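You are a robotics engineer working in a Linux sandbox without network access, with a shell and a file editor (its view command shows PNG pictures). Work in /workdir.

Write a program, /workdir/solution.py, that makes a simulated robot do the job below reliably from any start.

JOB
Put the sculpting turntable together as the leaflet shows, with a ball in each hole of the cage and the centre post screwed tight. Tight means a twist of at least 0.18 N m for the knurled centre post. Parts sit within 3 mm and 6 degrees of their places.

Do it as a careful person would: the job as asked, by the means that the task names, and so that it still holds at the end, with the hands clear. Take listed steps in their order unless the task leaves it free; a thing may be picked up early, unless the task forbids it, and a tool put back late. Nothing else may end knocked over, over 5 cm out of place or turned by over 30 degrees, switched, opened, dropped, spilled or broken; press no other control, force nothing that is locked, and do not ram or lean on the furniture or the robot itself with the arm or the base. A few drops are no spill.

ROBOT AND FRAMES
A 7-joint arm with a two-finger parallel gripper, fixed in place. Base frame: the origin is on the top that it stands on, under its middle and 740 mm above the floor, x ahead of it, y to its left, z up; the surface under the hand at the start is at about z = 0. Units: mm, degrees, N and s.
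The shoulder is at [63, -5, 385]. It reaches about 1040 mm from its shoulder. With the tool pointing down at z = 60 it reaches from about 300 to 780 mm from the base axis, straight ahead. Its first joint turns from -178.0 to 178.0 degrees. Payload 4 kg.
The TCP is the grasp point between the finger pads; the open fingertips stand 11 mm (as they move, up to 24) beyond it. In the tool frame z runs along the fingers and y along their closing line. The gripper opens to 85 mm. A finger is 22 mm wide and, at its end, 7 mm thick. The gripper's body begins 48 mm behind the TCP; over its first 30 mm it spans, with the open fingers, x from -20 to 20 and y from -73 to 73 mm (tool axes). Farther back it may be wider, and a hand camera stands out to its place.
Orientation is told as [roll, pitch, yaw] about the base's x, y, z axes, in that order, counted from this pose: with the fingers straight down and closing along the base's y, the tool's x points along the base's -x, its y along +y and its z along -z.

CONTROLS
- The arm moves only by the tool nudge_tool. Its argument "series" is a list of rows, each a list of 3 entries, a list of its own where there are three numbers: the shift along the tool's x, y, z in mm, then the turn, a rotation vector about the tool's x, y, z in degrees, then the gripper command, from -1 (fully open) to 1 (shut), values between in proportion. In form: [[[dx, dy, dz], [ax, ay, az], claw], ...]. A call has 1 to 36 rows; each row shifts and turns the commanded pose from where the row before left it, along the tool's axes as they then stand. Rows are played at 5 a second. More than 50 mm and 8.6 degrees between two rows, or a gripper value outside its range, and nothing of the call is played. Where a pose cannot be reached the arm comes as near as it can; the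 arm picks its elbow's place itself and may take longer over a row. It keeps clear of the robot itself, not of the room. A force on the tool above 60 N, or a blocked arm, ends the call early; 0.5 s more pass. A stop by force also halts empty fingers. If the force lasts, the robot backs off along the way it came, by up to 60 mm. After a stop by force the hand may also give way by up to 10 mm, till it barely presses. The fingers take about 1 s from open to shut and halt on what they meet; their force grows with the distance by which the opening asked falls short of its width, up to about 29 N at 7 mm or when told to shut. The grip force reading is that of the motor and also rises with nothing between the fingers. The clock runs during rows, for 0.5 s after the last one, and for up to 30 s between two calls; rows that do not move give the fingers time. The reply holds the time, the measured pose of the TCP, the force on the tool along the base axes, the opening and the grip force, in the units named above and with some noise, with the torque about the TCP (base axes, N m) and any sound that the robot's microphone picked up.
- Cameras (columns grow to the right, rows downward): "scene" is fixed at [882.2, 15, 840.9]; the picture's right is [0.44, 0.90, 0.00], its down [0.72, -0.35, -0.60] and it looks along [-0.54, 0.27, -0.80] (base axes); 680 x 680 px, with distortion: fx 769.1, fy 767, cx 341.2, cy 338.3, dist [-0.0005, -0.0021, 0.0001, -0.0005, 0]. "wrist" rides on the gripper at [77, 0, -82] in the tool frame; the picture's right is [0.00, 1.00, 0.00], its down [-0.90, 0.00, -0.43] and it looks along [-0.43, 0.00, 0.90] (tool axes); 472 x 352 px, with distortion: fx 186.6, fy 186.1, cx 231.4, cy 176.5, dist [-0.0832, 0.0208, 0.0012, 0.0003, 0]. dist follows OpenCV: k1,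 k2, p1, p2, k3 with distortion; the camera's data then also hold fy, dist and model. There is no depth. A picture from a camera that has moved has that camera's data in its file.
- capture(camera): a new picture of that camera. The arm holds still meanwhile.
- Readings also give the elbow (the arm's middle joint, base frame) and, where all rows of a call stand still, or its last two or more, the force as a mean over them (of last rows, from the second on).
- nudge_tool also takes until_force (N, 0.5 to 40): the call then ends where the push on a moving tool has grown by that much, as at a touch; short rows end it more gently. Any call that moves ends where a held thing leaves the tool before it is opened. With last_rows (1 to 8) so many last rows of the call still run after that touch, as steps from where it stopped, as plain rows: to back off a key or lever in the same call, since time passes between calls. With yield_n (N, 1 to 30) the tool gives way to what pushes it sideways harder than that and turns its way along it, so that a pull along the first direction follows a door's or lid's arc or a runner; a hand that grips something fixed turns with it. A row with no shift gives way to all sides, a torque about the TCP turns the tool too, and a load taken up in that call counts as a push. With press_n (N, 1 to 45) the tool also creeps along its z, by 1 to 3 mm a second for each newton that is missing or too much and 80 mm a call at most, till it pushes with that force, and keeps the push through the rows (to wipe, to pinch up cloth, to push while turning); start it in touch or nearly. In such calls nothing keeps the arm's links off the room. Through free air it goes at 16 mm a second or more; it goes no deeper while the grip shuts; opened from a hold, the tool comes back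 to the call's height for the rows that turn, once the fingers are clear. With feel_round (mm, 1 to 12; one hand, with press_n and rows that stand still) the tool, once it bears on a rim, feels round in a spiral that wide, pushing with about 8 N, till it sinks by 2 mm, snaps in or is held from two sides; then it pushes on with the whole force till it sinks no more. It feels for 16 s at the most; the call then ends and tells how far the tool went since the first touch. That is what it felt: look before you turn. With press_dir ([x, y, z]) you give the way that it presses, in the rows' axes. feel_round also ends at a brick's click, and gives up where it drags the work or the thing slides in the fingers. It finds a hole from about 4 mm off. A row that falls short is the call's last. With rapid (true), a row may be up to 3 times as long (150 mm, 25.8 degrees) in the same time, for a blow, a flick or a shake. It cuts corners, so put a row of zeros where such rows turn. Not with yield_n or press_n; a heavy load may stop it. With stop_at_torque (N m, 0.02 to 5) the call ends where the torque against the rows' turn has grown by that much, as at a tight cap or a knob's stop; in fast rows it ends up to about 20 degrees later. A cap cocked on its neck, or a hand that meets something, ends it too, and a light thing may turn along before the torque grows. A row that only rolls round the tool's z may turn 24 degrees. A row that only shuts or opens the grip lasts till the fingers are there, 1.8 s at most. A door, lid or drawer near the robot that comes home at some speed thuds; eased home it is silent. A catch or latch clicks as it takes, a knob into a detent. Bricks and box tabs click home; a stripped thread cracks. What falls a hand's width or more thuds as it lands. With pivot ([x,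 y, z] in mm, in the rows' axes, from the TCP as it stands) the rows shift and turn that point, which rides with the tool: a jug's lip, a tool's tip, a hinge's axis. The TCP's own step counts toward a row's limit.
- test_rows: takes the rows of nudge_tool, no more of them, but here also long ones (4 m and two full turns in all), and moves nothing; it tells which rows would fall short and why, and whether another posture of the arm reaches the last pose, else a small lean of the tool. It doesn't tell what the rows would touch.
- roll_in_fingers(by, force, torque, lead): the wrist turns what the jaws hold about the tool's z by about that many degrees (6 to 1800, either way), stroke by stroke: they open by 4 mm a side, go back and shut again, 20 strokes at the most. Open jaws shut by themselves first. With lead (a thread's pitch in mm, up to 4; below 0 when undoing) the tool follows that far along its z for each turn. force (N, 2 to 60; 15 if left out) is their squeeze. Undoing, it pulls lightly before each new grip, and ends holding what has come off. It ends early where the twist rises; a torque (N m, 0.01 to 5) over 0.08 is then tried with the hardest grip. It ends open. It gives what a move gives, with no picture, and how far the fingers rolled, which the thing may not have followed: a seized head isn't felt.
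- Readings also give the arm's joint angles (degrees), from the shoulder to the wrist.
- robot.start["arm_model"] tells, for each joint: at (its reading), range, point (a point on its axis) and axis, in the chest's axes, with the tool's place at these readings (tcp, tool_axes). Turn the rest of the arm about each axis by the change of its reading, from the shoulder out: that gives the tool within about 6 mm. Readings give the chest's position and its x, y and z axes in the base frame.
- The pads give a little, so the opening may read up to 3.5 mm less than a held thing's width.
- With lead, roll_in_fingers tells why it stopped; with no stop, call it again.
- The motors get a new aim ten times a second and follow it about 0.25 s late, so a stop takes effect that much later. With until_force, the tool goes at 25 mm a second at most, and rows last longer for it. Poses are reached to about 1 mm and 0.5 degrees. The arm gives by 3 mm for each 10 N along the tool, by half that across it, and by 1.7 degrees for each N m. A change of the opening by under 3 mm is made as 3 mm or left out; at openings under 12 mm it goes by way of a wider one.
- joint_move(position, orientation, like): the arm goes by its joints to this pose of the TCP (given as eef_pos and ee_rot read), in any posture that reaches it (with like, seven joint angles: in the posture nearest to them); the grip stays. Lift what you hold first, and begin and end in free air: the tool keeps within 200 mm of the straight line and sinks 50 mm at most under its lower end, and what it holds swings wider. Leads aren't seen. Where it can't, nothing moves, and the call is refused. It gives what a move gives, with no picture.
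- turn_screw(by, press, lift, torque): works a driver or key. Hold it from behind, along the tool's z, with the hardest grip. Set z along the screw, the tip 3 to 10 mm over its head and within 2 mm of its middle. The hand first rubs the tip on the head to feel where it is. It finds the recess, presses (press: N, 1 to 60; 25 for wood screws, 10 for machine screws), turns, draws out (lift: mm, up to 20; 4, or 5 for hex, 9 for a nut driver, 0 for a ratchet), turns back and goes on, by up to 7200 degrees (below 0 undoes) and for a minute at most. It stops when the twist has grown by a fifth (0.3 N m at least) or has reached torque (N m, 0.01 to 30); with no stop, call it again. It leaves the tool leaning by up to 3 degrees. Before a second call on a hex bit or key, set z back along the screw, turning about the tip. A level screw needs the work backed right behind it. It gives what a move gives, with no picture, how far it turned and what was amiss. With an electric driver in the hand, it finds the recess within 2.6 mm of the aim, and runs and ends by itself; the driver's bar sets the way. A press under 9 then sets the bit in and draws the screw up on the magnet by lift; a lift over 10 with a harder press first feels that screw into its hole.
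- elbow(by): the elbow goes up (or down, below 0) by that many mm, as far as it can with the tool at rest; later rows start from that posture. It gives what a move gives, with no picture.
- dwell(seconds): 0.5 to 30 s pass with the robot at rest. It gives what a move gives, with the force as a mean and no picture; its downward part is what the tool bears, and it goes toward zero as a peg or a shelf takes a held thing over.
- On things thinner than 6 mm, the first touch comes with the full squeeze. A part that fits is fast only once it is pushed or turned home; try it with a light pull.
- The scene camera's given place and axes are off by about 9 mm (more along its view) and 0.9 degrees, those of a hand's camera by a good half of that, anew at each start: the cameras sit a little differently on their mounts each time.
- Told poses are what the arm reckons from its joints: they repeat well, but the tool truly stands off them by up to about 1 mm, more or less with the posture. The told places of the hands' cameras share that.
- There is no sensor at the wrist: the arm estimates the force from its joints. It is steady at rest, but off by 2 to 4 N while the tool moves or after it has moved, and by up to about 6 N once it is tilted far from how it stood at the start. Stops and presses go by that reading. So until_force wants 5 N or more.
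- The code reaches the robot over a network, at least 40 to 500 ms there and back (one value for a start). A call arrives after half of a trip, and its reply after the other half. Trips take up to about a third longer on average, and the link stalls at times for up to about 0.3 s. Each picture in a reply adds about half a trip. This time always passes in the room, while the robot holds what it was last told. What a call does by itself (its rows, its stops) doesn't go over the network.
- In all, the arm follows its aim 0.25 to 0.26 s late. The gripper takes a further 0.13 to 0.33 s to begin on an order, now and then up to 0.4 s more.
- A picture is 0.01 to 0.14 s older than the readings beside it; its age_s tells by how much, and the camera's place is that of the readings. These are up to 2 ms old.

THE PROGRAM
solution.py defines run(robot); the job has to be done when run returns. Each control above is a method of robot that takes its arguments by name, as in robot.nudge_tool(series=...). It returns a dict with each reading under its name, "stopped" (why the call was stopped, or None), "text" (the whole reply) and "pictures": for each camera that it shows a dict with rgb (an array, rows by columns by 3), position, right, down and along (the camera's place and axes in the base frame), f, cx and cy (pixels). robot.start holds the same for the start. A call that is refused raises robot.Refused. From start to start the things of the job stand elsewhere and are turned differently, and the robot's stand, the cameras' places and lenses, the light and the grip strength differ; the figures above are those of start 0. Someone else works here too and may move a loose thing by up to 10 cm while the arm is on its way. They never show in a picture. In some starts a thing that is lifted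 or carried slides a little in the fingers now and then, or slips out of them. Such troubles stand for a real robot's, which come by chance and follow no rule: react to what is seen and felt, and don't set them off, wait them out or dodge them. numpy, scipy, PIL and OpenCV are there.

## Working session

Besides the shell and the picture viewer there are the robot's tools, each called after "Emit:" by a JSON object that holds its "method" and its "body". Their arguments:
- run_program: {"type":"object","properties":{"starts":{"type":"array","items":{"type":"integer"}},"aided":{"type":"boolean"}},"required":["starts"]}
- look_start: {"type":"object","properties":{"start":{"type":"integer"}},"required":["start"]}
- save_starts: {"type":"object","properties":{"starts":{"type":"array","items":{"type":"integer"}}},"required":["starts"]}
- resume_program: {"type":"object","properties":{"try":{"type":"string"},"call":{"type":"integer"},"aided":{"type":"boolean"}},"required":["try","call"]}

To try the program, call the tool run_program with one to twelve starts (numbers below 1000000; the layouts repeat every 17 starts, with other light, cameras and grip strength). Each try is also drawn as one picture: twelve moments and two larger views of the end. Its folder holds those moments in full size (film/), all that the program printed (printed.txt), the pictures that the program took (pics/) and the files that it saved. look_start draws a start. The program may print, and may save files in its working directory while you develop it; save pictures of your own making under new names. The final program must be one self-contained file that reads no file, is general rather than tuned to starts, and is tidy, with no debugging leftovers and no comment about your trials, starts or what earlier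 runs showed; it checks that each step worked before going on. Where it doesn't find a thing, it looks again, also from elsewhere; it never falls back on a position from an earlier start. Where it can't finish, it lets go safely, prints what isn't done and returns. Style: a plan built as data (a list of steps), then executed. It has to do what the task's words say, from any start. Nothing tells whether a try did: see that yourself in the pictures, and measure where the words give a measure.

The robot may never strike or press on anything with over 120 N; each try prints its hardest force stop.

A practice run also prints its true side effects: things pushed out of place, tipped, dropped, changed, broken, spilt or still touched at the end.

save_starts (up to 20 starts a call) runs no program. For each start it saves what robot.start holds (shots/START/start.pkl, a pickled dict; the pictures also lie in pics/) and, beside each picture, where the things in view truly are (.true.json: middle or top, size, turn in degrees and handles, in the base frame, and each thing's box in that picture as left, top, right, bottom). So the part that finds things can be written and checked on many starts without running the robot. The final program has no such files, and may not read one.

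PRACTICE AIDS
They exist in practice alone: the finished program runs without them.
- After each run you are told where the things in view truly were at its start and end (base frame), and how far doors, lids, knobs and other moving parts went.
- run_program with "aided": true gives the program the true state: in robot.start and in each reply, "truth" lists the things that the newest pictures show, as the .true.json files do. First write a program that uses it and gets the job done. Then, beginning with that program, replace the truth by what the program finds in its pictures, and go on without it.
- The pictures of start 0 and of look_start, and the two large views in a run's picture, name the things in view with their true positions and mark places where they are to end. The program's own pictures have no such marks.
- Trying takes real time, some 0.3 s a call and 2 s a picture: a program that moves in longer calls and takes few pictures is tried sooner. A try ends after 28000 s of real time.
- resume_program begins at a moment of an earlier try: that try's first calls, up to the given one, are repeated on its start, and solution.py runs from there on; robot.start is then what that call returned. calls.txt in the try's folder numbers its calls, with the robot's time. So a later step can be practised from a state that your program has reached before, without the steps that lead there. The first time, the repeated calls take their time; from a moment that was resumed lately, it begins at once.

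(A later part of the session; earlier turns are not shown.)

```bash
cd /workdir; cat -n src/2_see.py
```

```text
     1	
     2	
     3	def warmth(image):
     4	    """Above zero for wood and bronze, near zero for steel and the table, below it for blue."""
     5	    return np.log((image[..., 0].clip(0) + 8.0) / (image[..., 2].clip(0) + 8.0))
     6	
     7	
     8	def woodiness(image):
     9	    warm = warmth(image)
    10	    return np.clip((warm - 0.2) / 0.12, 0, 1) * np.clip((0.95 - warm) / 0.15, 0, 1)
    11	
    12	
    13	def circle(centre, radius, count=72):
    14	    """An outline: points and the directions in which it runs there."""
    15	    angles = np.linspace(0.0, 360.0, count, endpoint=False)
    16	    return centre + radius * unit(angles), unit(angles + 90.0)
    17	
    18	
    19	def joined(*outlines):
    20	    return tuple(np.vstack(column) for column in zip(*outlines))
    21	
    22	
    23	class Chart:
    24	    """What some views show on a level square round a point, as seen from above."""
    25	
    26	    def __init__(self, views, centre, half, step=1.0):
    27	        ticks = step * np.arange(-round(half / step), round(half / step) + 1)
    28	        x, y = np.meshgrid(ticks, ticks)
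    29	        self.points = centre + np.stack([x, y, np.zeros_like(x)], -1)
    30	        self.step = step
    31	        self.layers = []
    32	        for view in views:
    33	            pixels = view.project(self.points)
    34	            shown = cv2.erode(view.shows(pixels).astype(np.float32), np.ones((3, 3)))
    35	            self.layers.append((view.colours(pixels), shown))
    36	        self.seen = sum(shown for _, shown in self.layers)
    37	        self.edges = self.total(self.edge_field)
    38	
    39	    def total(self, measure):
    40	        return sum((measure(image).T * shown.T).T for image, shown in self.layers)
    41	
    42	    def edge_field(self, image):
    43	        """Per point: how much of an edge there is, and its direction as a doubled angle."""
    44	        tone = np.log(image.clip(0) + 40.0)
    45	        dx, dy = (cv2.Sobel(tone, cv2.CV_32F, i, 1 - i) / (8.0 * self.step) for i in (1, 0))
    46	        field = np.stack([dx * dx + dy * dy, dy * dy - dx * dx, -2 * dx * dy]).mean(-1)
    47	        return np.moveaxis(field / (field[0] + 0.025 ** 2), 0, -1)
    48	
    49	    def weigh(self, values, kernel):
    50	        return cv2.filter2D(values.astype(np.float32), -1, kernel.astype(np.float32),
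    51	                            borderType=cv2.BORDER_CONSTANT)
    52	
    53	    def share(self, total, outer, inner=0.0):
    54	        """The mean of a measure over a ring round each point."""
    55	        ticks = self.step * np.arange(-int(outer / self.step), int(outer / self.step) + 1)
    56	        radius = np.hypot(*np.meshgrid(ticks, ticks))
    57	        ring = (radius >= inner) & (radius <= outer)
    58	        return self.weigh(total, ring) / np.maximum(self.weigh(self.seen, ring), 0.4 * ring.sum())
    59	
    60	    def match(self, outline):
    61	        """How well the edges round each point follow an outline that is drawn round the origin."""
    62	        points, runs = outline
    63	        size = int(np.abs(points[:, :2]).max() / self.step) + 3
    64	        cells = np.round(points[:, :2] / self.step).astype(int) + size
    65	        angle = 2 * np.arctan2(runs[:, 1], runs[:, 0])
    66	        stencil = np.zeros((2 * size + 1, 2 * size + 1, 3), np.float32)
    67	        np.add.at(stencil, (cells[:, 1], cells[:, 0]),
    68	                  np.c_[np.ones_like(angle), np.cos(angle), np.sin(angle)])
    69	        stencil = cv2.GaussianBlur(stencil, (0, 0), 0.7)
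    70	        fit = sum(self.weigh(self.edges[..., k], stencil[..., k]) for k in (1, 2))
    71	        return fit / np.maximum(self.weigh(self.seen, stencil[..., 0]), 0.7 * len(points))
    72	
    73	    def clutter(self, radius):
    74	        """How thickly edges of all directions lie round each point; a single line counts little."""
    75	        edges = [self.share(self.edges[..., k], radius) for k in range(3)]
    76	        return edges[0] - np.hypot(edges[1], edges[2])
    77	
    78	    def peaks(self, score, least, apart):
    79	        """The scores and points that stand out, the best first."""
    80	        score, found = score.copy(), []
    81	        while score.max() >= least and len(found) < 12:
    82	            best = np.unravel_index(score.argmax(), score.shape)
    83	            found.append((float(score[best]), self.points[best]))
    84	            score[np.linalg.norm(self.points - self.points[best], axis=-1) < apart] = -1.0
    85	        return found
    86	
    87	
    88	def edges_near(view, outline, reach):
    89	    """Looks across an outline, reach pixels to either side, for the strongest edge.
    90	
    91	    Returns the edge's pixels, the directions of the search, where the outline is in view
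    92	    and where an edge was found.
    93	    """
    94	    points, runs = outline
    95	    pixels = view.project(points)
    96	    along = view.project(points + 0.1 * runs) - pixels
    97	    across = along[:, ::-1] * (1, -1) / (np.linalg.norm(along, axis=1, keepdims=True) + 1e-9)
    98	    offsets = np.arange(-reach - 0.5, reach + 0.51, 0.25)
    99	    line = pixels[:, None] + offsets[None, :, None] * across[:, None]
   100	    profile = view.colours(line)
   101	    slope = np.linalg.norm(profile[:, 4:] - profile[:, :-4], axis=2)
   102	    best = slope.argmax(1)
   103	    inner = np.clip(best, 1, slope.shape[1] - 2)
   104	    before, peak, after = (slope[np.arange(len(best)), inner + k] for k in (-1, 0, 1))
   105	    offset = offsets[inner + 2] + 0.125 * (before - after) / np.minimum(before - 2 * peak + after, -1e-6)
   106	    shown = view.shows(line).all(1) & runs.any(1)
   107	    found = shown & (best == inner) & (peak > 6.0)
   108	    return pixels + np.where(found, offset, 0.0)[:, None] * across, across, shown, found
   109	
   110	
   111	def fit(views, shape, guess, spread, reaches=(3, 2, 1.5), remount=False):
   112	    """Adjusts some figures till their outline, shape(figures, eye), lies on the views' edges.
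   113	
   114	    spread tells how far each figure may be off at the most. With remount, the last six figures
   115	    are the camera's mount. Returns the figures and the share of the outline that has an edge.
   116	    """
   117	    guess, spread = np.array(guess, float), np.array(spread, float)
   118	
   119	    def outlines(change):
   120	        figures = guess + change @ ways
   121	        for view in views:
   122	            if remount:
   123	                view.remount(figures[-6:])
   124	            yield view, shape(figures, view.origin)
   125	
   126	    def misses(change):
   127	        return [((view.project(points) - pixels) * across).sum(1)[found]
   128	                for (view, (points, _)), (pixels, across, _, found) in zip(outlines(change), edges)]
   129	
   130	    ways = np.diag(spread)[spread > 0]
   131	    change = np.zeros(len(ways))
   132	    for reach in reaches:
   133	        edges = [edges_near(view, outline, reach) for view, outline in outlines(change)]
   134	        change = least_squares(lambda c: np.concatenate(misses(c) + [0.5 * c]), change, bounds=(-1, 1),
   135	                               loss="cauchy", f_scale=reach / 4.0, max_nfev=15).x
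   136	    shown = sum(edge[2].sum() for edge in edges)
   137	    whole = sum(runs.any(1).sum() for _, (_, runs) in outlines(change))
   138	    hits = (np.abs(np.concatenate(misses(change))) < 0.8).sum()
   139	    return guess + change @ ways, hits / max(shown, 0.35 * whole)
   140	
   141	
   142	# ---------------------------------------------------------------- the parts
   143	#
   144	# A part's "lie" is six figures: the middle of its underside, the heading and the tilt of its
   145	# axis, and its spin about that axis. Outlines are drawn in the part's own frame.
   146	
   147	HOLE_CIRCLE = 46.0                  # the radius on which the cage's six holes lie
   148	HEAD_RADIUS, HEAD_HEIGHT = 15.3, 13.5
   149	
   150	
   151	def rim(height, radius, eye, count=72):
   152	    """The top edge of a disc, as far as it stands out against what lies behind."""
   153	    points, runs = circle(height * UP, radius, count)
   154	    facing = ((points - height * UP) * (eye - points)).sum(1) / radius
   155	    return points, runs * (facing < 0.25 * (eye[2] - height))[:, None]
   156	
   157	
   158	def cage_holes(height, spin=0.0, count=12):
   159	    return joined(*[circle(height * UP + HOLE_CIRCLE * unit(spin + 60.0 * k), 9.5, count)
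   160	                    for k in range(6)])
   161	
   162	
   163	def foot_outline(eye):
   164	    return circle(22.5 * UP, 62.25)
   165	
   166	
   167	def cage_outline(eye):
   168	    return joined(rim(6.2, 63.3, eye), cage_holes(6.2))
   169	
   170	
   171	def ball_outline(eye):
   172	    """The bright cap in which a ball mirrors the room; the rest of it mirrors what it lies on."""
   173	    return circle(14.0 * UP, 8.0, 24)
   174	
   175	
   176	def plate_outline(eye):
   177	    return joined(circle(20.0 * UP, 71.9), circle(20.0 * UP, 20.7, 24))
   178	
   179	
   180	def bush_outline(eye):
   181	    return joined(rim(22.5, 25.7, eye, 48), circle(22.5 * UP, 3.9, 12))
   182	
   183	
   184	def post_outline(eye):
   185	    far = np.hypot(eye[0], eye[1])
   186	    out, side = unit(heading(eye)), unit(heading(eye) + 90.0)
   187	    along = np.r_[np.linspace(1.5, 12.0, 6), np.linspace(19.0, 68.0, 24)]
   188	    radius = np.interp(along, (HEAD_HEIGHT, 14.0, 60.0, 70.0), (HEAD_RADIUS, 4.6, 4.6, 2.5))[:, None]
   189	    above = along - HEAD_HEIGHT
   190	    hidden = (above > 0) & (above * (far - HEAD_RADIUS) < HEAD_RADIUS * (HEAD_HEIGHT - eye[2]))
   191	    pieces = [(np.outer(along, UP) + radius * (sign * side + out * radius / far), np.outer(~hidden, UP))
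   192	              for sign in (-1, 1)]
   193	    angles = np.arange(-180.0, 180.0, 15.0)
   194	    for height, open_to in ((0.0, 180.0 if eye[2] < -15.0 else 90.0),
   195	                            (HEAD_HEIGHT, 155.0 if eye[2] > 30.0 else 90.0)):
   196	        pieces.append((height * UP + HEAD_RADIUS * unit(heading(eye) + angles),
   197	                       unit(heading(eye) + angles + 90.0) * (np.abs(angles) <= open_to)[:, None]))
   198	    return joined(*pieces, (np.array([70.0 * UP] * 2), np.array([side] * 2)))
   199	
   200	
   201	def glitter(view, centre):
   202	    """How much fine detail there is round a point: a ball is full of reflections, a hole is smooth."""
   203	    chart = Chart([view], centre, 5.0)
   204	    x, y, _ = (chart.points - centre).reshape(-1, 3).T
   205	    inside = np.hypot(x, y) <= 5.0
   206	    tone = np.log(chart.layers[0][0].clip(0).mean(-1) + 40.0).ravel()[inside]
   207	    smooth = np.c_[np.ones_like(x), x, y, x * x, x * y, y * y][inside]
   208	    return float(np.std(tone - smooth @ np.linalg.lstsq(smooth, tone, rcond=None)[0]))
   209	
   210	
   211	def foot_score(chart):
   212	    """A smooth disc with a blue rim and wood all round."""
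   213	    blue = chart.share(chart.total(lambda image: np.clip((-warmth(image) - 0.1) / 0.15, 0, 1)), 72, 58)
   214	    smooth = np.clip(1.3 - 2.2 * chart.share(chart.edges[..., 0], 54, 38) + 3.0 * blue, 0, 1)
   215	    wood = np.clip(chart.share(chart.total(woodiness), 125, 85) / 0.6, 0, 1)
   216	    return chart.match(circle(ORIGIN, 63.0, 180)) * smooth * wood
   217	
   218	
   219	def cage_score(chart):
   220	    holes = [chart.match(cage_holes(0.0, spin, 24)) for spin in np.arange(0.0, 60.0, 4.0)]
   221	    return np.minimum(chart.match(circle(ORIGIN, 63.3, 180)), np.max(holes, 0))
   222	
   223	
   224	def ball_score(chart):
   225	    bare = 1.0 - chart.share(chart.total(woodiness), 6)
   226	    return chart.match(circle(ORIGIN, 8.0, 48)) * chart.share(chart.edges[..., 0], 6) * bare
   227	
   228	
   229	def plate_score(chart):
   230	    return np.minimum(chart.match(circle(ORIGIN, 71.9, 180)), chart.match(circle(ORIGIN, 20.7)))
   231	
   232	
   233	def bush_score(chart):
   234	    return np.minimum(chart.match(circle(ORIGIN, 25.7)), 1.3 * chart.match(circle(ORIGIN, 3.9, 24)))
   235	
   236	
   237	def post_score(chart):
   238	    """The knurled head, whichever way it is turned."""
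   239	    return chart.clutter(20)
   240	
   241	
   242	@dataclass(frozen=True)
   243	class Grip:
   244	    """How a part is taken."""
   245	    width: float                # what the fingers read when they hold it
   246	    opening: float              # their opening before and after
   247	    along: float                # where their tips are, along the part's axis
   248	    aside: float = 0.0          # how far the part's axis is from their middle
   249	
   250	
   251	@dataclass(frozen=True)
   252	class Part:
   253	    name: str
   254	    face: float                 # the height of the face by which it is known
   255	    score: Callable             # how much each point of a chart looks like that face
   256	    least: float                # the least score that is worth a closer look
   257	    outline: Callable
   258	    sure: float                 # how well the outline has to fit
   259	    bulk: tuple                 # upright columns round it: (place along its axis, radius, height)
   260	    seat: float                 # the height of its underside in the turntable
   261	    grip: Grip = None
   262	
   263	    @property
   264	    def radius(self):
   265	        return self.bulk[0][1]
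   266	
   267	    @property
   268	    def height(self):
   269	        return max(along + rise for along, _, rise in self.bulk)
   270	
   271	
   272	FOOT = Part("foot", 22.5, foot_score, 0.5, foot_outline, 0.5,
   273	            ((0, 68, 22.5), (0, 14, 39), (0, 5, 72)), 12.0)
   274	CAGE = Part("cage", 6.2, cage_score, 0.35, cage_outline, 0.42,
   275	            ((0, 63, 6.2), (0, 21, 16)), 34.3, Grip(43.0, 54.0, 9.0))
   276	BALL = Part("ball", 14.0, ball_score, 0.33, ball_outline, 0.52,
   277	            ((0, 9.5, 19),), 34.5, Grip(18.8, 32.0, 5.0))
   278	PLATE = Part("plate", 20.0, plate_score, 0.45, plate_outline, 0.5,
   279	             ((0, 72, 20),), 43.3, Grip(53.2, 64.0, 10.5, 44.3))
   280	BUSH = Part("bush", 22.5, bush_score, 0.5, bush_outline, 0.5,
   281	            ((0, 26, 22.5),), 51.4, Grip(50.2, 64.0, 13.0))
   282	POST = Part("post", 10.0, post_score, 0.33, post_outline, 0.4,
   283	            ((7, 17, 16), (30, 10, 6), (50, 10, 6), (65, 7, 5)), 73.0, Grip(30.8, 46.0, 3.0))
   284	PIN_GRIP, NARROW_PIN_GRIP = Grip(10.0, 28.0, 33.0), Grip(10.0, 20.0, 33.0)
   285	SIDE_HEAD_GRIP = Grip(30.8, 42.0, 6.5)
   286	PLAY = {"foot": 0.0, "cage": 1.0, "plate": 2.5, "bush": 0.0}    # how far off the axis each may sit
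   287	
   288	# How far the figures of a lie may be off.
   289	LEVEL = (10, 10, 0, 0, 0, 10)
   290	LYING = (10, 10, 2, 15, 7, 0)
   291	STILL_LYING = (10, 10, 0, 10, 0, 0)
   292	RAISED = (10, 10, 10, 0, 0, 0)
   293	ON_STUD = (0.7, 0.7, 10, 0, 0, 0)
   294	
   295	
   296	def lie_at(point, z, course=0.0, tilt=0.0, spin=0.0):
   297	    return np.array([point[0], point[1], z, course, tilt, spin], float)
   298	
   299	
   300	def frame(lie):
   301	    return turn("ZYZ", lie[3:])
   302	
   303	
   304	def on_axis(lie, along):
   305	    return lie[:3] + along * frame(lie)[:, 2]
   306	
   307	
   308	def upright(lie):
   309	    return abs(lie[4]) < 45.0
   310	
   311	
   312	def drawn(part, lie, eye):
   313	    axes = frame(lie)
   314	    points, runs = part.outline((eye - lie[:3]) @ axes)
   315	    return lie[:3] + points @ axes.T, runs @ axes.T
   316	
   317	
   318	def cast(outline, eye, centre):
   319	    """An outline as it appears from the eye on the level plane through a centre."""
   320	    def shadow(points):
   321	        return eye + (points - eye) * (eye[2] - centre[2]) / (eye[2] - points[:, 2:]) - centre
   322	
   323	    points, runs = (column[outline[1].any(1)] for column in outline)
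   324	    return shadow(points), shadow(points + 0.1 * runs) - shadow(points)
   325	
   326	
   327	def locate(part, views, guesses, slack, spread=None):
   328	    """The lie of a part near the likeliest of some guesses, and how well it fits, from 0 to 1."""
   329	    centre = at(guesses[0], guesses[0][2] + part.face)
   330	    step = 1.5 if len(guesses) > 20 else 1.0
   331	    charts = [Chart([view], centre, slack + 100.0, step) for view in views]
   332	    points = charts[0].points
   333	    near = np.linalg.norm(points - centre, axis=-1) <= slack
   334	    best, lie = -1.0, guesses[0]
   335	    for guess in guesses:
   336	        score = sum(chart.match(cast(drawn(part, guess, view.origin), view.origin, centre))
   337	                    for chart, view in zip(charts, views))[near] / len(views)
   338	        if score.max() > best:
   339	            best, lie = score.max(), guess + np.r_[points[near][score.argmax()] - centre, 0, 0, 0]
   340	    if spread is None:
   341	        spread = LEVEL if upright(lie) else LYING
   342	    lie, share = fit(views, lambda figures, eye: drawn(part, figures, eye), lie, spread)
   343	    DEV.lie(part.name, lie, best, share)  #dev
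   344	    return lie, float(np.sqrt(max(best, 0.0) * share))
   345	
   346	
   347	# ---------------------------------------------------------------- the bench
   348	
   349	BOARD_HALF, BOARD_TOP = np.array([310.0, 150.0]), 12.0
   350	TRAY_MIDDLE, TRAY_HALF, TRAY_TOP = np.array([180.0, -75.0]), np.array([67.0, 45.0]), 24.0
   351	LEAFLET_FOOT, LEAFLET_SLOPE, LEAFLET_HALF, LEAFLET_BACK = 168.0, 62.0, 280.0, 320.0
   352	STAND_MIDDLE, STAND_HALF, STAND_TOP = np.array([25.0, 42.0]), np.array([108.0, 176.0]), 105.0
   353	
   354	
   355	def board_outline(figures, eye):
   356	    corners = np.array([[1, 1, 0], [-1, 1, 0], [-1, -1, 0], [1, -1, 0]]) * np.r_[BOARD_HALF, 0.0]
   357	    corners = at(figures, BOARD_TOP) + corners @ turn("z", figures[2]).T
   358	    return joined(*[(np.linspace(a, b, 32)[1:-1], np.tile((b - a) / np.linalg.norm(b - a), (30, 1)))
   359	                    for a, b in zip(corners, np.roll(corners, 1, 0))])
   360	
   361	
   362	def hand_spheres(opening):
   363	    """The hand and the wrist as rows of x, y, z and radius, in the tool frame."""
   364	    half, tip = opening / 2, tip_reach(opening)
   365	    finger = [(x, half + 3.5, tip - 4, 4) for x in (-7, 0, 7)] + [
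   366	        (-5, half + 6, tip - 15, 6), (5, half + 6, tip - 15, 6), (0, half + 9, tip - 32, 12),
   367	        (0, half + 18, tip - 50, 18), (0, 52, -62, 26), (0, 20, -62, 26), (62, 22, -149, 36)]
   368	    middle = [(80, 0, -93, 33), (48, 0, -95, 30), (-44, 0, -98, 33)]
   369	    wrist = [(0, 0, z, 55) for z in range(-120, -400, -40)]
   370	    return np.array(finger + [(x, -y, z, r) for x, y, z, r in finger] + middle + wrist, float)
   371	
   372	
   373	class Bench:
   374	    """The board's own frame, with y toward the leaflet, and what is known to stand where."""
   375	
   376	    def __init__(self, views, foot):
   377	        chart = Chart(views, at(foot, BOARD_TOP), 480.0, 2.0)
   378	        wood = chart.total(woodiness) > 0.5 * chart.seen
   379	        wood = cv2.morphologyEx(wood.astype(np.uint8), cv2.MORPH_OPEN, np.ones((4, 4)))
   380	        _, patches, sizes, _ = cv2.connectedComponentsWithStats(wood)
   381	        if len(sizes) < 2:
   382	            raise Trouble("the board is not in sight")
   383	        patch = chart.points[patches == 1 + sizes[1:, cv2.CC_STAT_AREA].argmax()]
   384	        middle, (length, width), angle = cv2.minAreaRect(patch[:, :2].astype(np.float32))
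   385	        guess = [*middle, angle if length > width else angle + 90.0]
   386	        figures, share = fit(views, board_outline, guess, (20, 20, 4), (6, 4, 2.5, 1.5))
   387	        DEV.note("board", np.round(guess, 1), length, width, figures.round(1), share)  #dev
   388	        if share < 0.35:
   389	            raise Trouble("the board's edges are not clear")
   390	        self.middle, self.axes = at(figures, 0.0), turn("z", figures[2])
   391	        x, y = np.moveaxis(self.local(chart.points), -1, 0)
   392	        light = chart.total(lambda image: image.mean(-1))
   393	        beside = [(np.abs(x) < 150.0) & (np.abs(side * y - 250.0) < 50.0) for side in (1, -1)]
   394	        if np.argmax([light[strip].sum() / (chart.seen[strip].sum() + 1.0) for strip in beside]):
   395	            self.axes = self.axes @ turn("z", 180.0)
   396	        self.loose = []                 # the parts that lie about, each with its lie
   397	        self.built = [(FOOT, foot)]     # those that are in the turntable
   398	
   399	    def local(self, points):
   400	        return ((points - self.middle) @ self.axes)[..., :2]
   401	
   402	    def point(self, x, y):
   403	        point = self.middle + self.axes @ np.array([x, y, 0.0])
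   404	        return at(point, self.ground(point))
   405	
   406	    def ground(self, points, margin=0.0):
   407	        """The height of the table, the board or its tray, each taken wider by the margin."""
   408	        local = self.local(points)
   409	        on_board = (np.abs(local) < BOARD_HALF + margin).all(-1)
   410	        on_tray = (np.abs(local - TRAY_MIDDLE) < TRAY_HALF + margin).all(-1)
   411	        return np.maximum(BOARD_TOP * on_board, TRAY_TOP * on_tray)
   412	
   413	    def room(self, points, but=None):
   414	        """How far points are from the leaflet, the robot's stand and the parts but one."""
   415	        x, y = np.moveaxis(self.local(points), -1, 0)
   416	        z, slope = points[..., 2], np.radians(LEAFLET_SLOPE)
   417	        leaflet = np.maximum((LEAFLET_FOOT - y) * np.sin(slope) + z * np.cos(slope),
   418	                             np.abs(x) - LEAFLET_HALF)
   419	        stand = np.maximum((np.abs(points[..., :2] - STAND_MIDDLE) - STAND_HALF).max(-1), z - STAND_TOP)
   420	        rooms = [leaflet, LEAFLET_BACK - y, stand]
   421	        for part, lie in self.loose + self.built:
   422	            for along, radius, rise in part.bulk if part is not but or part is FOOT else ():
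   423	                base = on_axis(lie, along)
   424	                aside = np.linalg.norm(points[..., :2] - base[:2], axis=-1)
   425	                rooms.append(np.maximum(aside - radius, z - base[2] - rise))
   426	        return np.min(rooms, 0)
   427	
   428	    def hand_room(self, pose, opening, but=None):
   429	        """How far each piece of the hand is from everything."""
   430	        spheres = hand_spheres(opening)
   431	        points = pose.p + spheres[:, :3] @ pose.axes.T
   432	        return np.minimum(self.room(points, but), points[:, 2] - self.ground(points, 4.0)) - spheres[:, 3]
   433	
   434	    def forget(self, part, near):
   435	        """Strikes out the loose part of this kind that was nearest to a point."""
   436	        kind = [k for k, (other, _) in enumerate(self.loose) if other is part]
   437	        if kind:
   438	            del self.loose[min(kind, key=lambda k: gap(self.loose[k][1], near))]
   439	
   440	    @property
   441	    def axis(self):
   442	        """The foot's lie, which is that of the turntable's axis."""
   443	        return self.built[0][1]
   444	
   445	    def top_seen(self, index, lie):
   446	        """Notes where a part of the turntable was seen. The rest follow it, but for its play."""
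   447	        part, old = self.built[index]
   448	        off = (lie - self.axis)[:2]
   449	        shift = (lie - old)[:2] if gap(lie, old) > 6.0 else off * max(
   450	            1.0 - PLAY[part.name] / (np.linalg.norm(off) + 1e-9), 0.0)
   451	        self.built = [(other, place + np.r_[shift, 0, 0, 0, 0]) for other, place in self.built]
   452	        self.built[index] = (part, lie)
   453	
   454	    def guesses(self, part, point):
   455	        """The ways in which a loose part may lie at a point."""
   456	        if part is CAGE:
   457	            return [lie_at(point, point[2], spin=spin) for spin in np.arange(0.0, 60.0, 4.0)]
   458	        if part is not POST:
   459	            return [lie_at(point, point[2])]
   460	        levels = {float(self.ground(point, margin)) for margin in (-25.0, 25.0)}
   461	        return [lie_at(point, level + 17.0, course, tilt) for level in sorted(levels)
   462	                for tilt in ((88.0, 101.0, 113.0) if level else (88.0, 101.0))
   463	                for course in np.arange(0.0, 360.0, 7.5)] + [lie_at(point, level) for level in levels]
   464	
   465	    def sightings(self, part, views, centre, half):
   466	        """Where the views seem to show a loose part of this kind, the clearest first."""
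   467	        found = []
   468	        levels = {BALL: (-2.5 + TRAY_TOP, BOARD_TOP, 0.0), POST: (BOARD_TOP,)}.get(part, (BOARD_TOP, 0.0))
   469	        for level in levels:
   470	            chart = Chart(views, at(centre, level + part.face), half, 1.0 if part is BALL else 1.5)
   471	            points = chart.points * (1, 1, 0)
   472	            free = self.room(points, part) > (22.0 if part is POST else 0.5 * part.radius)
   473	            if part is not POST:
   474	                free &= (self.ground(points, 6.0) >= level) & (self.ground(points, -6.0) <= level + 3.0)
   475	            found += [(score, at(point, level)) for score, point
   476	                      in chart.peaks(part.score(chart) * free, part.least, part.radius + 10.0)]
   477	        kept = []
   478	        for score, point in sorted(found, key=lambda sighting: -sighting[0]):
   479	            if all(gap(point, other) > part.radius + 10.0 for other in kept):
   480	                kept.append(point)
   481	                DEV.note("sighting", part.name, point.round(), round(score, 2))  #dev
   482	        return kept
   483	
   484	    def spot(self, part, views, centre, half):
   485	        """The loose parts of this kind that the views show: how well each fits, and its lie."""
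   486	        found = []
   487	        for point in self.sightings(part, views, centre, half)[:8 if part is BALL else 2]:
   488	            lie, sure = locate(part, views, self.guesses(part, point), 25.0 if part is POST else 4.0)
   489	            if sure > part.sure:
   490	                found.append((sure, lie))
   491	        return sorted(found, key=lambda entry: -entry[0])
```

```bash
cd /workdir; cat -n src/3_job.py | sed -n 1,360p
```

```text
     1	
     2	
     3	# ---------------------------------------------------------------- the job
     4	
     5	SURVEY_Z, LOOKOUT_Z, CARRY_Z, BALL_CARRY_Z = 300.0, 220.0, 140.0, 95.0
     6	LOOKOUTS = ((-250, 30), (250, 0), (0, -40), (-400, 100), (420, 0), (-200, -230), (200, -250))
     7	TWISTS = np.arange(-140.0, 141.0, 10.0)
     8	STUD_TOP, THREAD_START, THREAD_PITCH = 84.0, 81.0, 1.25
     9	SLIDE = 6.5                         # how far a part may have slid down in the fingers
    10	TIGHT, TIGHT_AIM = 0.21, 0.28       # N m: the 0.18 of the job with room for noise, and what is aimed at
    11	PIN_SLANT = 82.0                    # the angle of pin and fingers at which the post can be stood up
    12	MAX_LEAN = 63.0
    13	
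    14	
    15	@dataclass
    16	class Hold:
    17	    """How a part sits in the fingers."""
    18	    part: Part
    19	    grip: Grip
    20	    offset: np.ndarray              # from the TCP to its underside, in the tool frame
    21	    slant: float                    # how far its axis is turned about the fingers' closing line
    22	    spin: float
    23	    misses: int = 0                 # how often it did not get to its place
    24	
    25	    @classmethod
    26	    def seen(cls, part, grip, lie, arm):
    27	        x, _, z = frame(lie)[:, 2] @ arm.axes
    28	        return cls(part, grip, (lie[:3] - arm.p) @ arm.axes, float(np.degrees(np.arctan2(x, -z))),
    29	                   lie[3] + lie[5] - arm.pose.yaw - 180.0)
    30	
    31	    def lie(self, pose):
    32	        point = pose.p + pose.axes @ self.offset
    33	        return lie_at(point, point[2], pose.yaw + 180.0, self.slant - pose.lean, self.spin)
    34	
    35	    def pose_for(self, point, yaw, tilt=0.0):
    36	        """The pose of the hand that brings the part's underside to a point."""
    37	        pose = Pose(np.array(point[:3]), yaw, self.slant - tilt)
    38	        return pose.shifted(-pose.axes @ self.offset)
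    39	
    40	    def corners(self, pose):
    41	        """Points that span the part."""
    42	        lie = self.lie(pose)
    43	        levels = ([(0.0, 17.0), (17.0, 17.0), (70.0, 5.0)] if self.part is POST
    44	                  else [(0.0, self.part.radius), (self.part.face, self.part.radius)])
    45	        return lie[:3] + np.vstack([circle(z * UP, r, 24)[0] for z, r in levels]) @ frame(lie).T
    46	
    47	
    48	class Job:
    49	    def __init__(self, robot):
    50	        self.robot = robot
    51	        self.arm = Arm(robot)
    52	        self.mount = np.zeros(6)
    53	        self.bench = None
    54	        self.hold = None
    55	        self.lost_at = None             # where a part last slipped out of the fingers
    56	        self.twist = 0.0                # the most twist that the post has taken
    57	
    58	    # ------------------------------------------------------------ getting about
    59	
    60	    def view_of(self, picture):
    61	        """A picture of the hand's camera, without the fingers and what they hold."""
    62	        view = View(picture, self.mount, (self.arm.p, self.arm.axes, self.arm.opening))
    63	        if self.hold:
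    64	            view.hide(self.hold.corners(self.arm.pose), 4)
    65	        return view
    66	
    67	    def look(self):
    68	        reply = self.robot.capture(camera="wrist")
    69	        DEV.view("look", reply, self.view_of(reply["pictures"]["wrist"]), self.mount)  #dev
    70	        if self.hold: DEV.lie(self.hold.part.name, self.hold.lie(replace(self.arm.pose, p=self.arm.p)), 0, 0)  #dev
    71	        return self.view_of(reply["pictures"]["wrist"])
    72	
    73	    def go(self, goal):
    74	        """Goes to a pose, over whatever stands in the way."""
    75	        self.cross(goal)
    76	        if self.arm.tangled:
    77	            self.untangle()
    78	            self.cross(goal)
    79	        self.arm.move(goal, 120.0)
    80	
    81	    def cross(self, goal):
    82	        """Brings the hand over a pose. It travels as upright as it can, and leans on the spot."""
    83	        here = self.arm.pose
    84	        if gap(here.p, goal.p) < 15.0 and abs(wrap(here.yaw - goal.yaw)) + abs(here.lean - goal.lean) < 15.0:
    85	            return
    86	        low = [BALL_CARRY_Z] if self.hold and self.hold.part is BALL else []
    87	        for z in low + [CARRY_Z, 190.0, 250.0, 320.0]:
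    88	            first, last = (pose.level(max(z, pose.p[2])) for pose in (here, goal))
    89	            steep, flat = sorted((first, last), key=lambda pose: -abs(pose.lean))
    90	            middle = replace(steep, lean=flat.lean)
    91	            if all(map(self.clear, way(first, middle, 100.0) + way(middle, last, 100.0))):
    92	                break
    93	        for pose in (first, middle, last):
    94	            self.arm.move(pose, 150.0 if self.hold else 250.0)
    95	
    96	    def untangle(self):
    97	        """Puts the arm's posture right, high over the board's front edge."""
    98	        point = self.bench.point(0.0, -BOARD_HALF[1])
    99	        point = at(ARM_AXIS, 330.0) + 450.0 * unit(bearing(point))
   100	        self.cross(Pose(point, yaw_for(point, np.clip(self.arm.pose.twist, -120.0, 120.0))))
   101	        self.arm.untangle()
   102	
   103	    def clear(self, pose):
   104	        if self.hold and self.bench.room(self.hold.corners(pose)).min() < 8.0:
   105	            return False
   106	        return self.bench.hand_room(pose, self.arm.opening).min() > 5.0
   107	
   108	    def easiest(self, poses, opening, twist=0.0, but=None):
   109	        """Of some poses, the one with the most room that is nearest to a twist of the hand."""
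   110	        def cost(rank, pose):
   111	            room = self.bench.hand_room(pose.shifted(4.0 * UP), opening, but)
   112	            if room.min() < 0.0 or not (pose.reachable and pose.shifted(30.0 * UP).reachable):
   113	                return np.inf
   114	            tight = np.sum(np.maximum(10.0 - room, 0.0) ** 2) / 50.0
   115	            return tight + abs(pose.twist - twist) / 90.0 + rank / len(poses) / 4.0 + abs(pose.lean) / 5.0
   116	
   117	        costs = [cost(rank, pose) for rank, pose in enumerate(poses)]
   118	        if not np.isfinite(costs).any():
   119	            raise Trouble("there is no room for the hand")
   120	        return poses[int(np.argmin(costs))]
   121	
   122	    def look_at(self, point, z, back, twist=0.0):
   123	        """Takes a picture from over a point; back moves the camera toward it."""
   124	        reach = np.clip(gap(point, ARM_AXIS), 290.0, 680.0)
   125	        point = at(ARM_AXIS, z) + reach * unit(bearing(point))
   126	        poses = [Pose(point + rise * UP + back * unit(yaw), yaw)
   127	                 for rise in (0.0, 70.0) for yaw in yaw_for(point, TWISTS)]
   128	        self.go(self.easiest(poses, self.arm.opening, twist))
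   129	        return self.look()
   130	
   131	    # ------------------------------------------------------------ the first look round
   132	
   133	    def find_foot(self, views):
   134	        for view in views:
   135	            chart = Chart([view], at(ARM_AXIS, FOOT.seat + FOOT.face), 860.0, 2.5)
   136	            for _, point in chart.peaks(foot_score(chart), FOOT.least, 100.0):
   137	                return lie_at(point, FOOT.seat)
   138	        return None
   139	
   140	    def sweep(self):
   141	        """Pictures from high up, further and further round the robot."""
   142	        start = bearing(self.arm.p)
   143	        for swing in (0, 35, -35, 70, -70, 105, -105):
   144	            point = at(ARM_AXIS, SURVEY_Z + 60.0) + 420.0 * unit(np.clip(start + swing, -110, 110))
   145	            self.arm.move(Pose(point, yaw_for(point, 0.0)))
   146	            yield self.look()
   147	
   148	    def survey(self):
   149	        """Finds the foot, the board and the parts, and learns how the hand's camera sits."""
   150	        pictures = self.robot.start["pictures"]
   151	        first = [View(pictures["scene"]), self.view_of(pictures["wrist"])] if self.arm.state is self.robot.start else []
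   152	        self.arm.move(self.arm.pose.level(max(self.arm.p[2], SURVEY_Z + 10.0)))
   153	        foot = self.find_foot(first)
   154	        if foot is None:
   155	            foot = self.find_foot(self.sweep())
   156	        side, views = np.sign(self.arm.state["joint angles"][6]), []
   157	        for z, twists in ((SURVEY_Z, (120, 40, -40, -120)), (CARRY_Z - 10.0, (-120, -40, 40, 120))):
   158	            for twist in twists:
   159	                if foot is None:
   160	                    raise Trouble("the foot is not in sight")
   161	                yaw = yaw_for(foot, side * twist)
   162	                self.arm.move(Pose(at(foot, z) + 30.0 * unit(yaw), yaw))
   163	                views.append(self.look())
   164	                if z == SURVEY_Z:
   165	                    foot = self.find_foot(views[-1:])
   166	        parts = self.calibrate(views, [(FOOT, foot)], (14, 9, 5, 3, 2))
   167	        self.bench = Bench(views[:4], parts[0][1])
   168	        lookouts = [self.look_at(self.bench.point(x, y), LOOKOUT_Z, 20.0) for x, y in LOOKOUTS[:3]]
   169	        for part, count in ((CAGE, 1), (PLATE, 1), (BUSH, 1), (BALL, 6), (POST, 1)):
   170	            found = [entry for view in lookouts
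   171	                     for entry in self.bench.spot(part, [view], view.origin, 260.0)
   172	                     if part is not BALL or entry[1][2] > BOARD_TOP]
   173	            kept = []
   174	            for _, lie in sorted(found, key=lambda entry: -entry[0]):
   175	                if all(gap(lie, other) > 25.0 for other in kept):
   176	                    kept.append(lie)
   177	            self.bench.loose += [(part, lie) for lie in kept[:count]]
   178	        rounds = [entry for entry in self.bench.loose if entry[0] in (CAGE, PLATE, BUSH)]
   179	        self.bench.built = self.calibrate(views + lookouts, self.bench.built + rounds, (4, 2.5, 1.5, 1.5))[:1]
   180	
   181	    def calibrate(self, views, parts, reaches):
   182	        """Fits the camera's mount so that all views agree on where some parts are."""
   183	        def shape(figures, eye):
   184	            return joined(*[drawn(part, lie, eye) for (part, _), lie in zip(parts, figures.reshape(-1, 6))])
   185	
   186	        guess = np.concatenate([lie for _, lie in parts] + [self.mount])
   187	        spread = np.r_[np.tile((25, 25, 0, 0, 0, 0), len(parts)), 25, 25, 25, 2.5, 2.5, 2.5]
   188	        figures, share = fit(views, shape, guess, spread, reaches, remount=True)
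   189	        DEV.note("calibration", figures[-6:].round(2), figures[:2].round(2), share)  #dev
   190	        if share < 0.55:
   191	            raise Trouble("the pictures do not agree")
   192	        self.mount = figures[-6:]
   193	        return [(part, lie) for (part, _), lie in zip(parts, figures.reshape(-1, 6))]
   194	
   195	    def surveyed(self):
   196	        return self.bench is not None
   197	
   198	    # ------------------------------------------------------------ finding and taking a part
   199	
   200	    def leads(self, part):
   201	        """Where a loose part may be: where it was last seen, then what more lookouts show."""
   202	        yield from [lie for other, lie in self.bench.loose if other is part]
   203	        points = [self.bench.point(x, y) for x, y in LOOKOUTS]
   204	        first = self.arm.p if self.lost_at is None else self.lost_at
   205	        for point in [first] + sorted(points, key=lambda point: gap(point, first)):
   206	            try:
   207	                view = self.look_at(point, LOOKOUT_Z, 20.0)
   208	            except Trouble:
   209	                continue
   210	            yield from [lie for _, lie in self.bench.spot(part, [view], view.origin, 300.0)]
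   211	
   212	    def inspect(self, part, lie):
   213	        """Looks at a loose part from close by; returns its lie, or None if it is not there."""
   214	        twists = (-50.0, 50.0) if part is POST and not upright(lie) else (0.0,)
   215	        point = on_axis(lie, 25.0 if part is POST else 0.0)
   216	        z = max(on_axis(lie, part.height)[2] + 45.0, 100.0)
   217	        views = [self.look_at(point, z, 20.0, twist) for twist in twists]
   218	        return self.nearest(part, views, lie)
   219	
   220	    def nearest(self, part, views, lie):
   221	        """The part of this kind that the views show nearest to where it should be."""
   222	        found = self.bench.spot(part, views, lie, 130.0)
   223	        if part is BALL:
   224	            found.sort(key=lambda entry: gap(entry[1], lie))
   225	        return found[0][1] if found else None
   226	
   227	    def grasp_for(self, part, lie):
   228	        """How to take a part that lies so: the grip and the pose of the hand."""
   229	        if not upright(lie):
   230	            return self.grasp_for_lying_post(lie)
   231	        grip, poses = part.grip, []
   232	        for lean in (0.0, -8.0, 8.0):
   233	            for yaw in yaw_for(lie, TWISTS):
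   234	                pose = Pose(on_axis(lie, grip.along), yaw, lean)
   235	                poses.append(pose.shifted(-grip.aside * pose.axes[:, 1]).backed(tip_reach(grip.width)))
   236	        return grip, self.easiest(poses, grip.opening, but=part)
   237	
   238	    def grasp_for_lying_post(self, lie):
   239	        """By the pin with a leaning hand, ready to be stood up; failing that, from straight above."""
   240	        course, tilt = lie[3:5]
   241	        ways = [(grip, course + 180.0, PIN_SLANT - tilt) for grip in (PIN_GRIP, NARROW_PIN_GRIP)]
   242	        ways += [(grip, yaw, 0.0) for grip in (PIN_GRIP, NARROW_PIN_GRIP, SIDE_HEAD_GRIP)
   243	                 for yaw in (course + 180.0, course)]
   244	        for depths in ((8.0, 7.0, 6.0, 5.0), (4.0, 3.0, 2.0)):
   245	            for grip, yaw, lean in ways:
   246	                for depth in depths:
   247	                    pose = Pose(on_axis(lie, grip.along), yaw, lean).backed(tip_reach(grip.width) - depth)
   248	                    room = min(self.bench.hand_room(pose.backed(back), opening, POST).min()
   249	                               for back, opening in ((0, grip.width), (0, grip.opening), (45, grip.opening)))
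   250	                    if room > 2.0 and pose.reachable:
   251	                        return grip, pose
   252	        raise Trouble("there is no room to take the post")
   253	
   254	    def approach(self, part):
   255	        """Brings the open fingers over a part; returns its lie, the grip and the pose to take it in."""
   256	        for lie in self.leads(part):
   257	            self.bench.forget(part, lie)
   258	            if part is POST:
   259	                lie = self.inspect(part, lie)
   260	            for _ in range(5):
   261	                if lie is None:
   262	                    break
   263	                grip, pose = self.grasp_for(part, lie)
   264	                self.arm.fingers(grip.opening)
   265	                self.bench.loose.append((part, lie))
   266	                self.go(pose.backed(part.height - grip.along + 22.0 if upright(lie) else 42.0))
   267	                self.bench.forget(part, lie)
   268	                view = self.look()
   269	                seen, sure = locate(part, [view], [lie], 5.0, LEVEL if upright(lie) else STILL_LYING)
   270	                if sure > part.sure and gap(seen, lie) < 4.0:
   271	                    shift = on_axis(seen, grip.along) - on_axis(lie, grip.along)
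   272	                    return seen, grip, pose.shifted(shift)
   273	                lie = self.inspect(part, lie) if part is POST else self.nearest(part, [view], lie)
   274	        raise Trouble(f"the {part.name} is not to be found")
   275	
   276	    def pick(self, part):
   277	        lie, grip, pose = self.approach(part)
   278	        try:
   279	            self.arm.settle(pose.backed(float((pose.p - self.arm.p) @ pose.axes[:, 2])), 0.8)
   280	            if self.arm.feel(pose, 22.0) > 3.0:
   281	                raise Trouble(f"the fingers met something on their way to the {part.name}")
   282	            self.arm.grip(grip.width)
   283	        except Trouble:
   284	            self.arm.fingers(grip.opening)
   285	            self.arm.move(pose.backed(50.0), 60.0)
   286	            self.bench.loose.append((part, lie))
   287	            raise
   288	        self.hold = Hold.seen(part, grip, lie, self.arm)
   289	        self.hold.offset[1] = grip.aside
   290	        DEV.note("hold", part.name, self.hold.offset.round(1), round(self.hold.slant, 1))  #dev
   291	        self.arm.move(self.arm.pose.shifted(25.0 * UP), 40.0)
   292	
   293	    # ------------------------------------------------------------ putting a part somewhere
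   294	
   295	    def lower(self, goal, within, press=3.0, rounds=0):
   296	        """Brings the held part straight down, feeling round for its hole if it rests too high.
   297	
   298	        Returns whether the hand got within so much of the goal.
   299	        """
   300	        self.arm.settle(goal.level(self.arm.pose.p[2]))
   301	        for left in range(rounds, -1, -1):
   302	            self.arm.feel(self.arm.pose.level(goal.p[2] - press))
   303	            DEV.note("short", self.hold.part.name, round(self.arm.p[2] - goal.p[2], 1))  #dev
   304	            if self.arm.p[2] - goal.p[2] < within:
   305	                return True
   306	            if left:
   307	                self.arm.play([self.arm.pose] * 3, press_n=8.0, feel_round=4.0)
   308	        return False
   309	
   310	    def release(self, rise=45.0):
   311	        """Opens the fingers and draws them back; a finger inside the plate stays where it is."""
   312	        grip, self.hold = self.hold.grip, None
   313	        if grip.aside:
   314	            self.arm.fingers(grip.width + 7.0, -2.3 * self.arm.axes[:, 1])
   315	        else:
   316	            self.arm.fingers(grip.opening)
   317	        self.arm.move(self.arm.pose.backed(rise), 60.0)
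   318	
   319	    def free_spots(self, radius):
   320	        """Level places on the board with this much room round them, the nearest first."""
   321	        points = [self.bench.point(x, y) for x in range(-240, 241, 40) for y in range(-100, 61, 40)]
   322	        points = [point for point in points if self.bench.room(at(point, 0.0)) > radius + 30.0
   323	                  and self.bench.ground(point, radius) == self.bench.ground(point, -0.7 * radius) == BOARD_TOP]
   324	        return sorted(points, key=lambda point: gap(point, self.arm.p))
   325	
   326	    def set_down(self):
   327	        """Lays the held part on a free place; the post across the arm, so that it is easy to take."""
   328	        hold = self.hold
   329	        lying = abs(hold.slant) > 45.0
   330	        tilt = np.copysign(101.0, hold.slant) if lying else 0.0
   331	        poses = []
   332	        for point in self.free_spots(55.0 if hold.part is POST else hold.part.radius):
   333	            for yaw in yaw_for(point, np.array([-90.0, 90.0] if lying else [0.0, -60.0, 60.0])):
   334	                shift = 16.5 * UP + np.sign(tilt) * 35.0 * unit(yaw) if lying else ORIGIN
   335	                poses.append(hold.pose_for(point + shift, yaw, tilt))
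   336	        goal = self.easiest(poses, hold.grip.opening)
   337	        self.go(goal.shifted(55.0 * UP))
   338	        self.arm.feel(goal.shifted(-4.0 * UP), 22.0)
   339	        lie = hold.lie(self.arm.pose)
   340	        self.bench.loose.append((hold.part, lie if tilt >= 0 else lie * (1, 1, 1, 1, -1, 1) + (0, 0, 0, 180, 0, 0)))
   341	        self.release()
   342	
   343	    # ------------------------------------------------------------ the turntable
   344	
   345	    def see_top(self, view):
   346	        """Finds the turntable by its topmost part; returns how far it had moved, if it is seen."""
   347	        built = self.bench.built
   348	        index = max(k for k, (part, _) in enumerate(built) if part not in (BALL, POST))
   349	        part, old = built[index]
   350	        spins = np.arange(-28.0, 29.0, 4.0) if part is CAGE else [0.0]
   351	        lie, sure = locate(part, [view], [old + (0, 0, 0, 0, 0, spin) for spin in spins], 110.0)
   352	        if sure < part.sure:
   353	            return np.inf
   354	        self.bench.top_seen(index, lie)
   355	        return gap(lie, old)
   356	
   357	    def aim(self, twist=0.0):
   358	        """With a part in the hand: looks at the turntable till it holds still; returns the hand's yaw."""
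   359	        back = 45.0 if self.hold.part is POST else 70.0
   360	        for further, aside in ((0, 0), (0, 0), (15, -25), (15, -25), (-15, -50), (-15, -50)):
```

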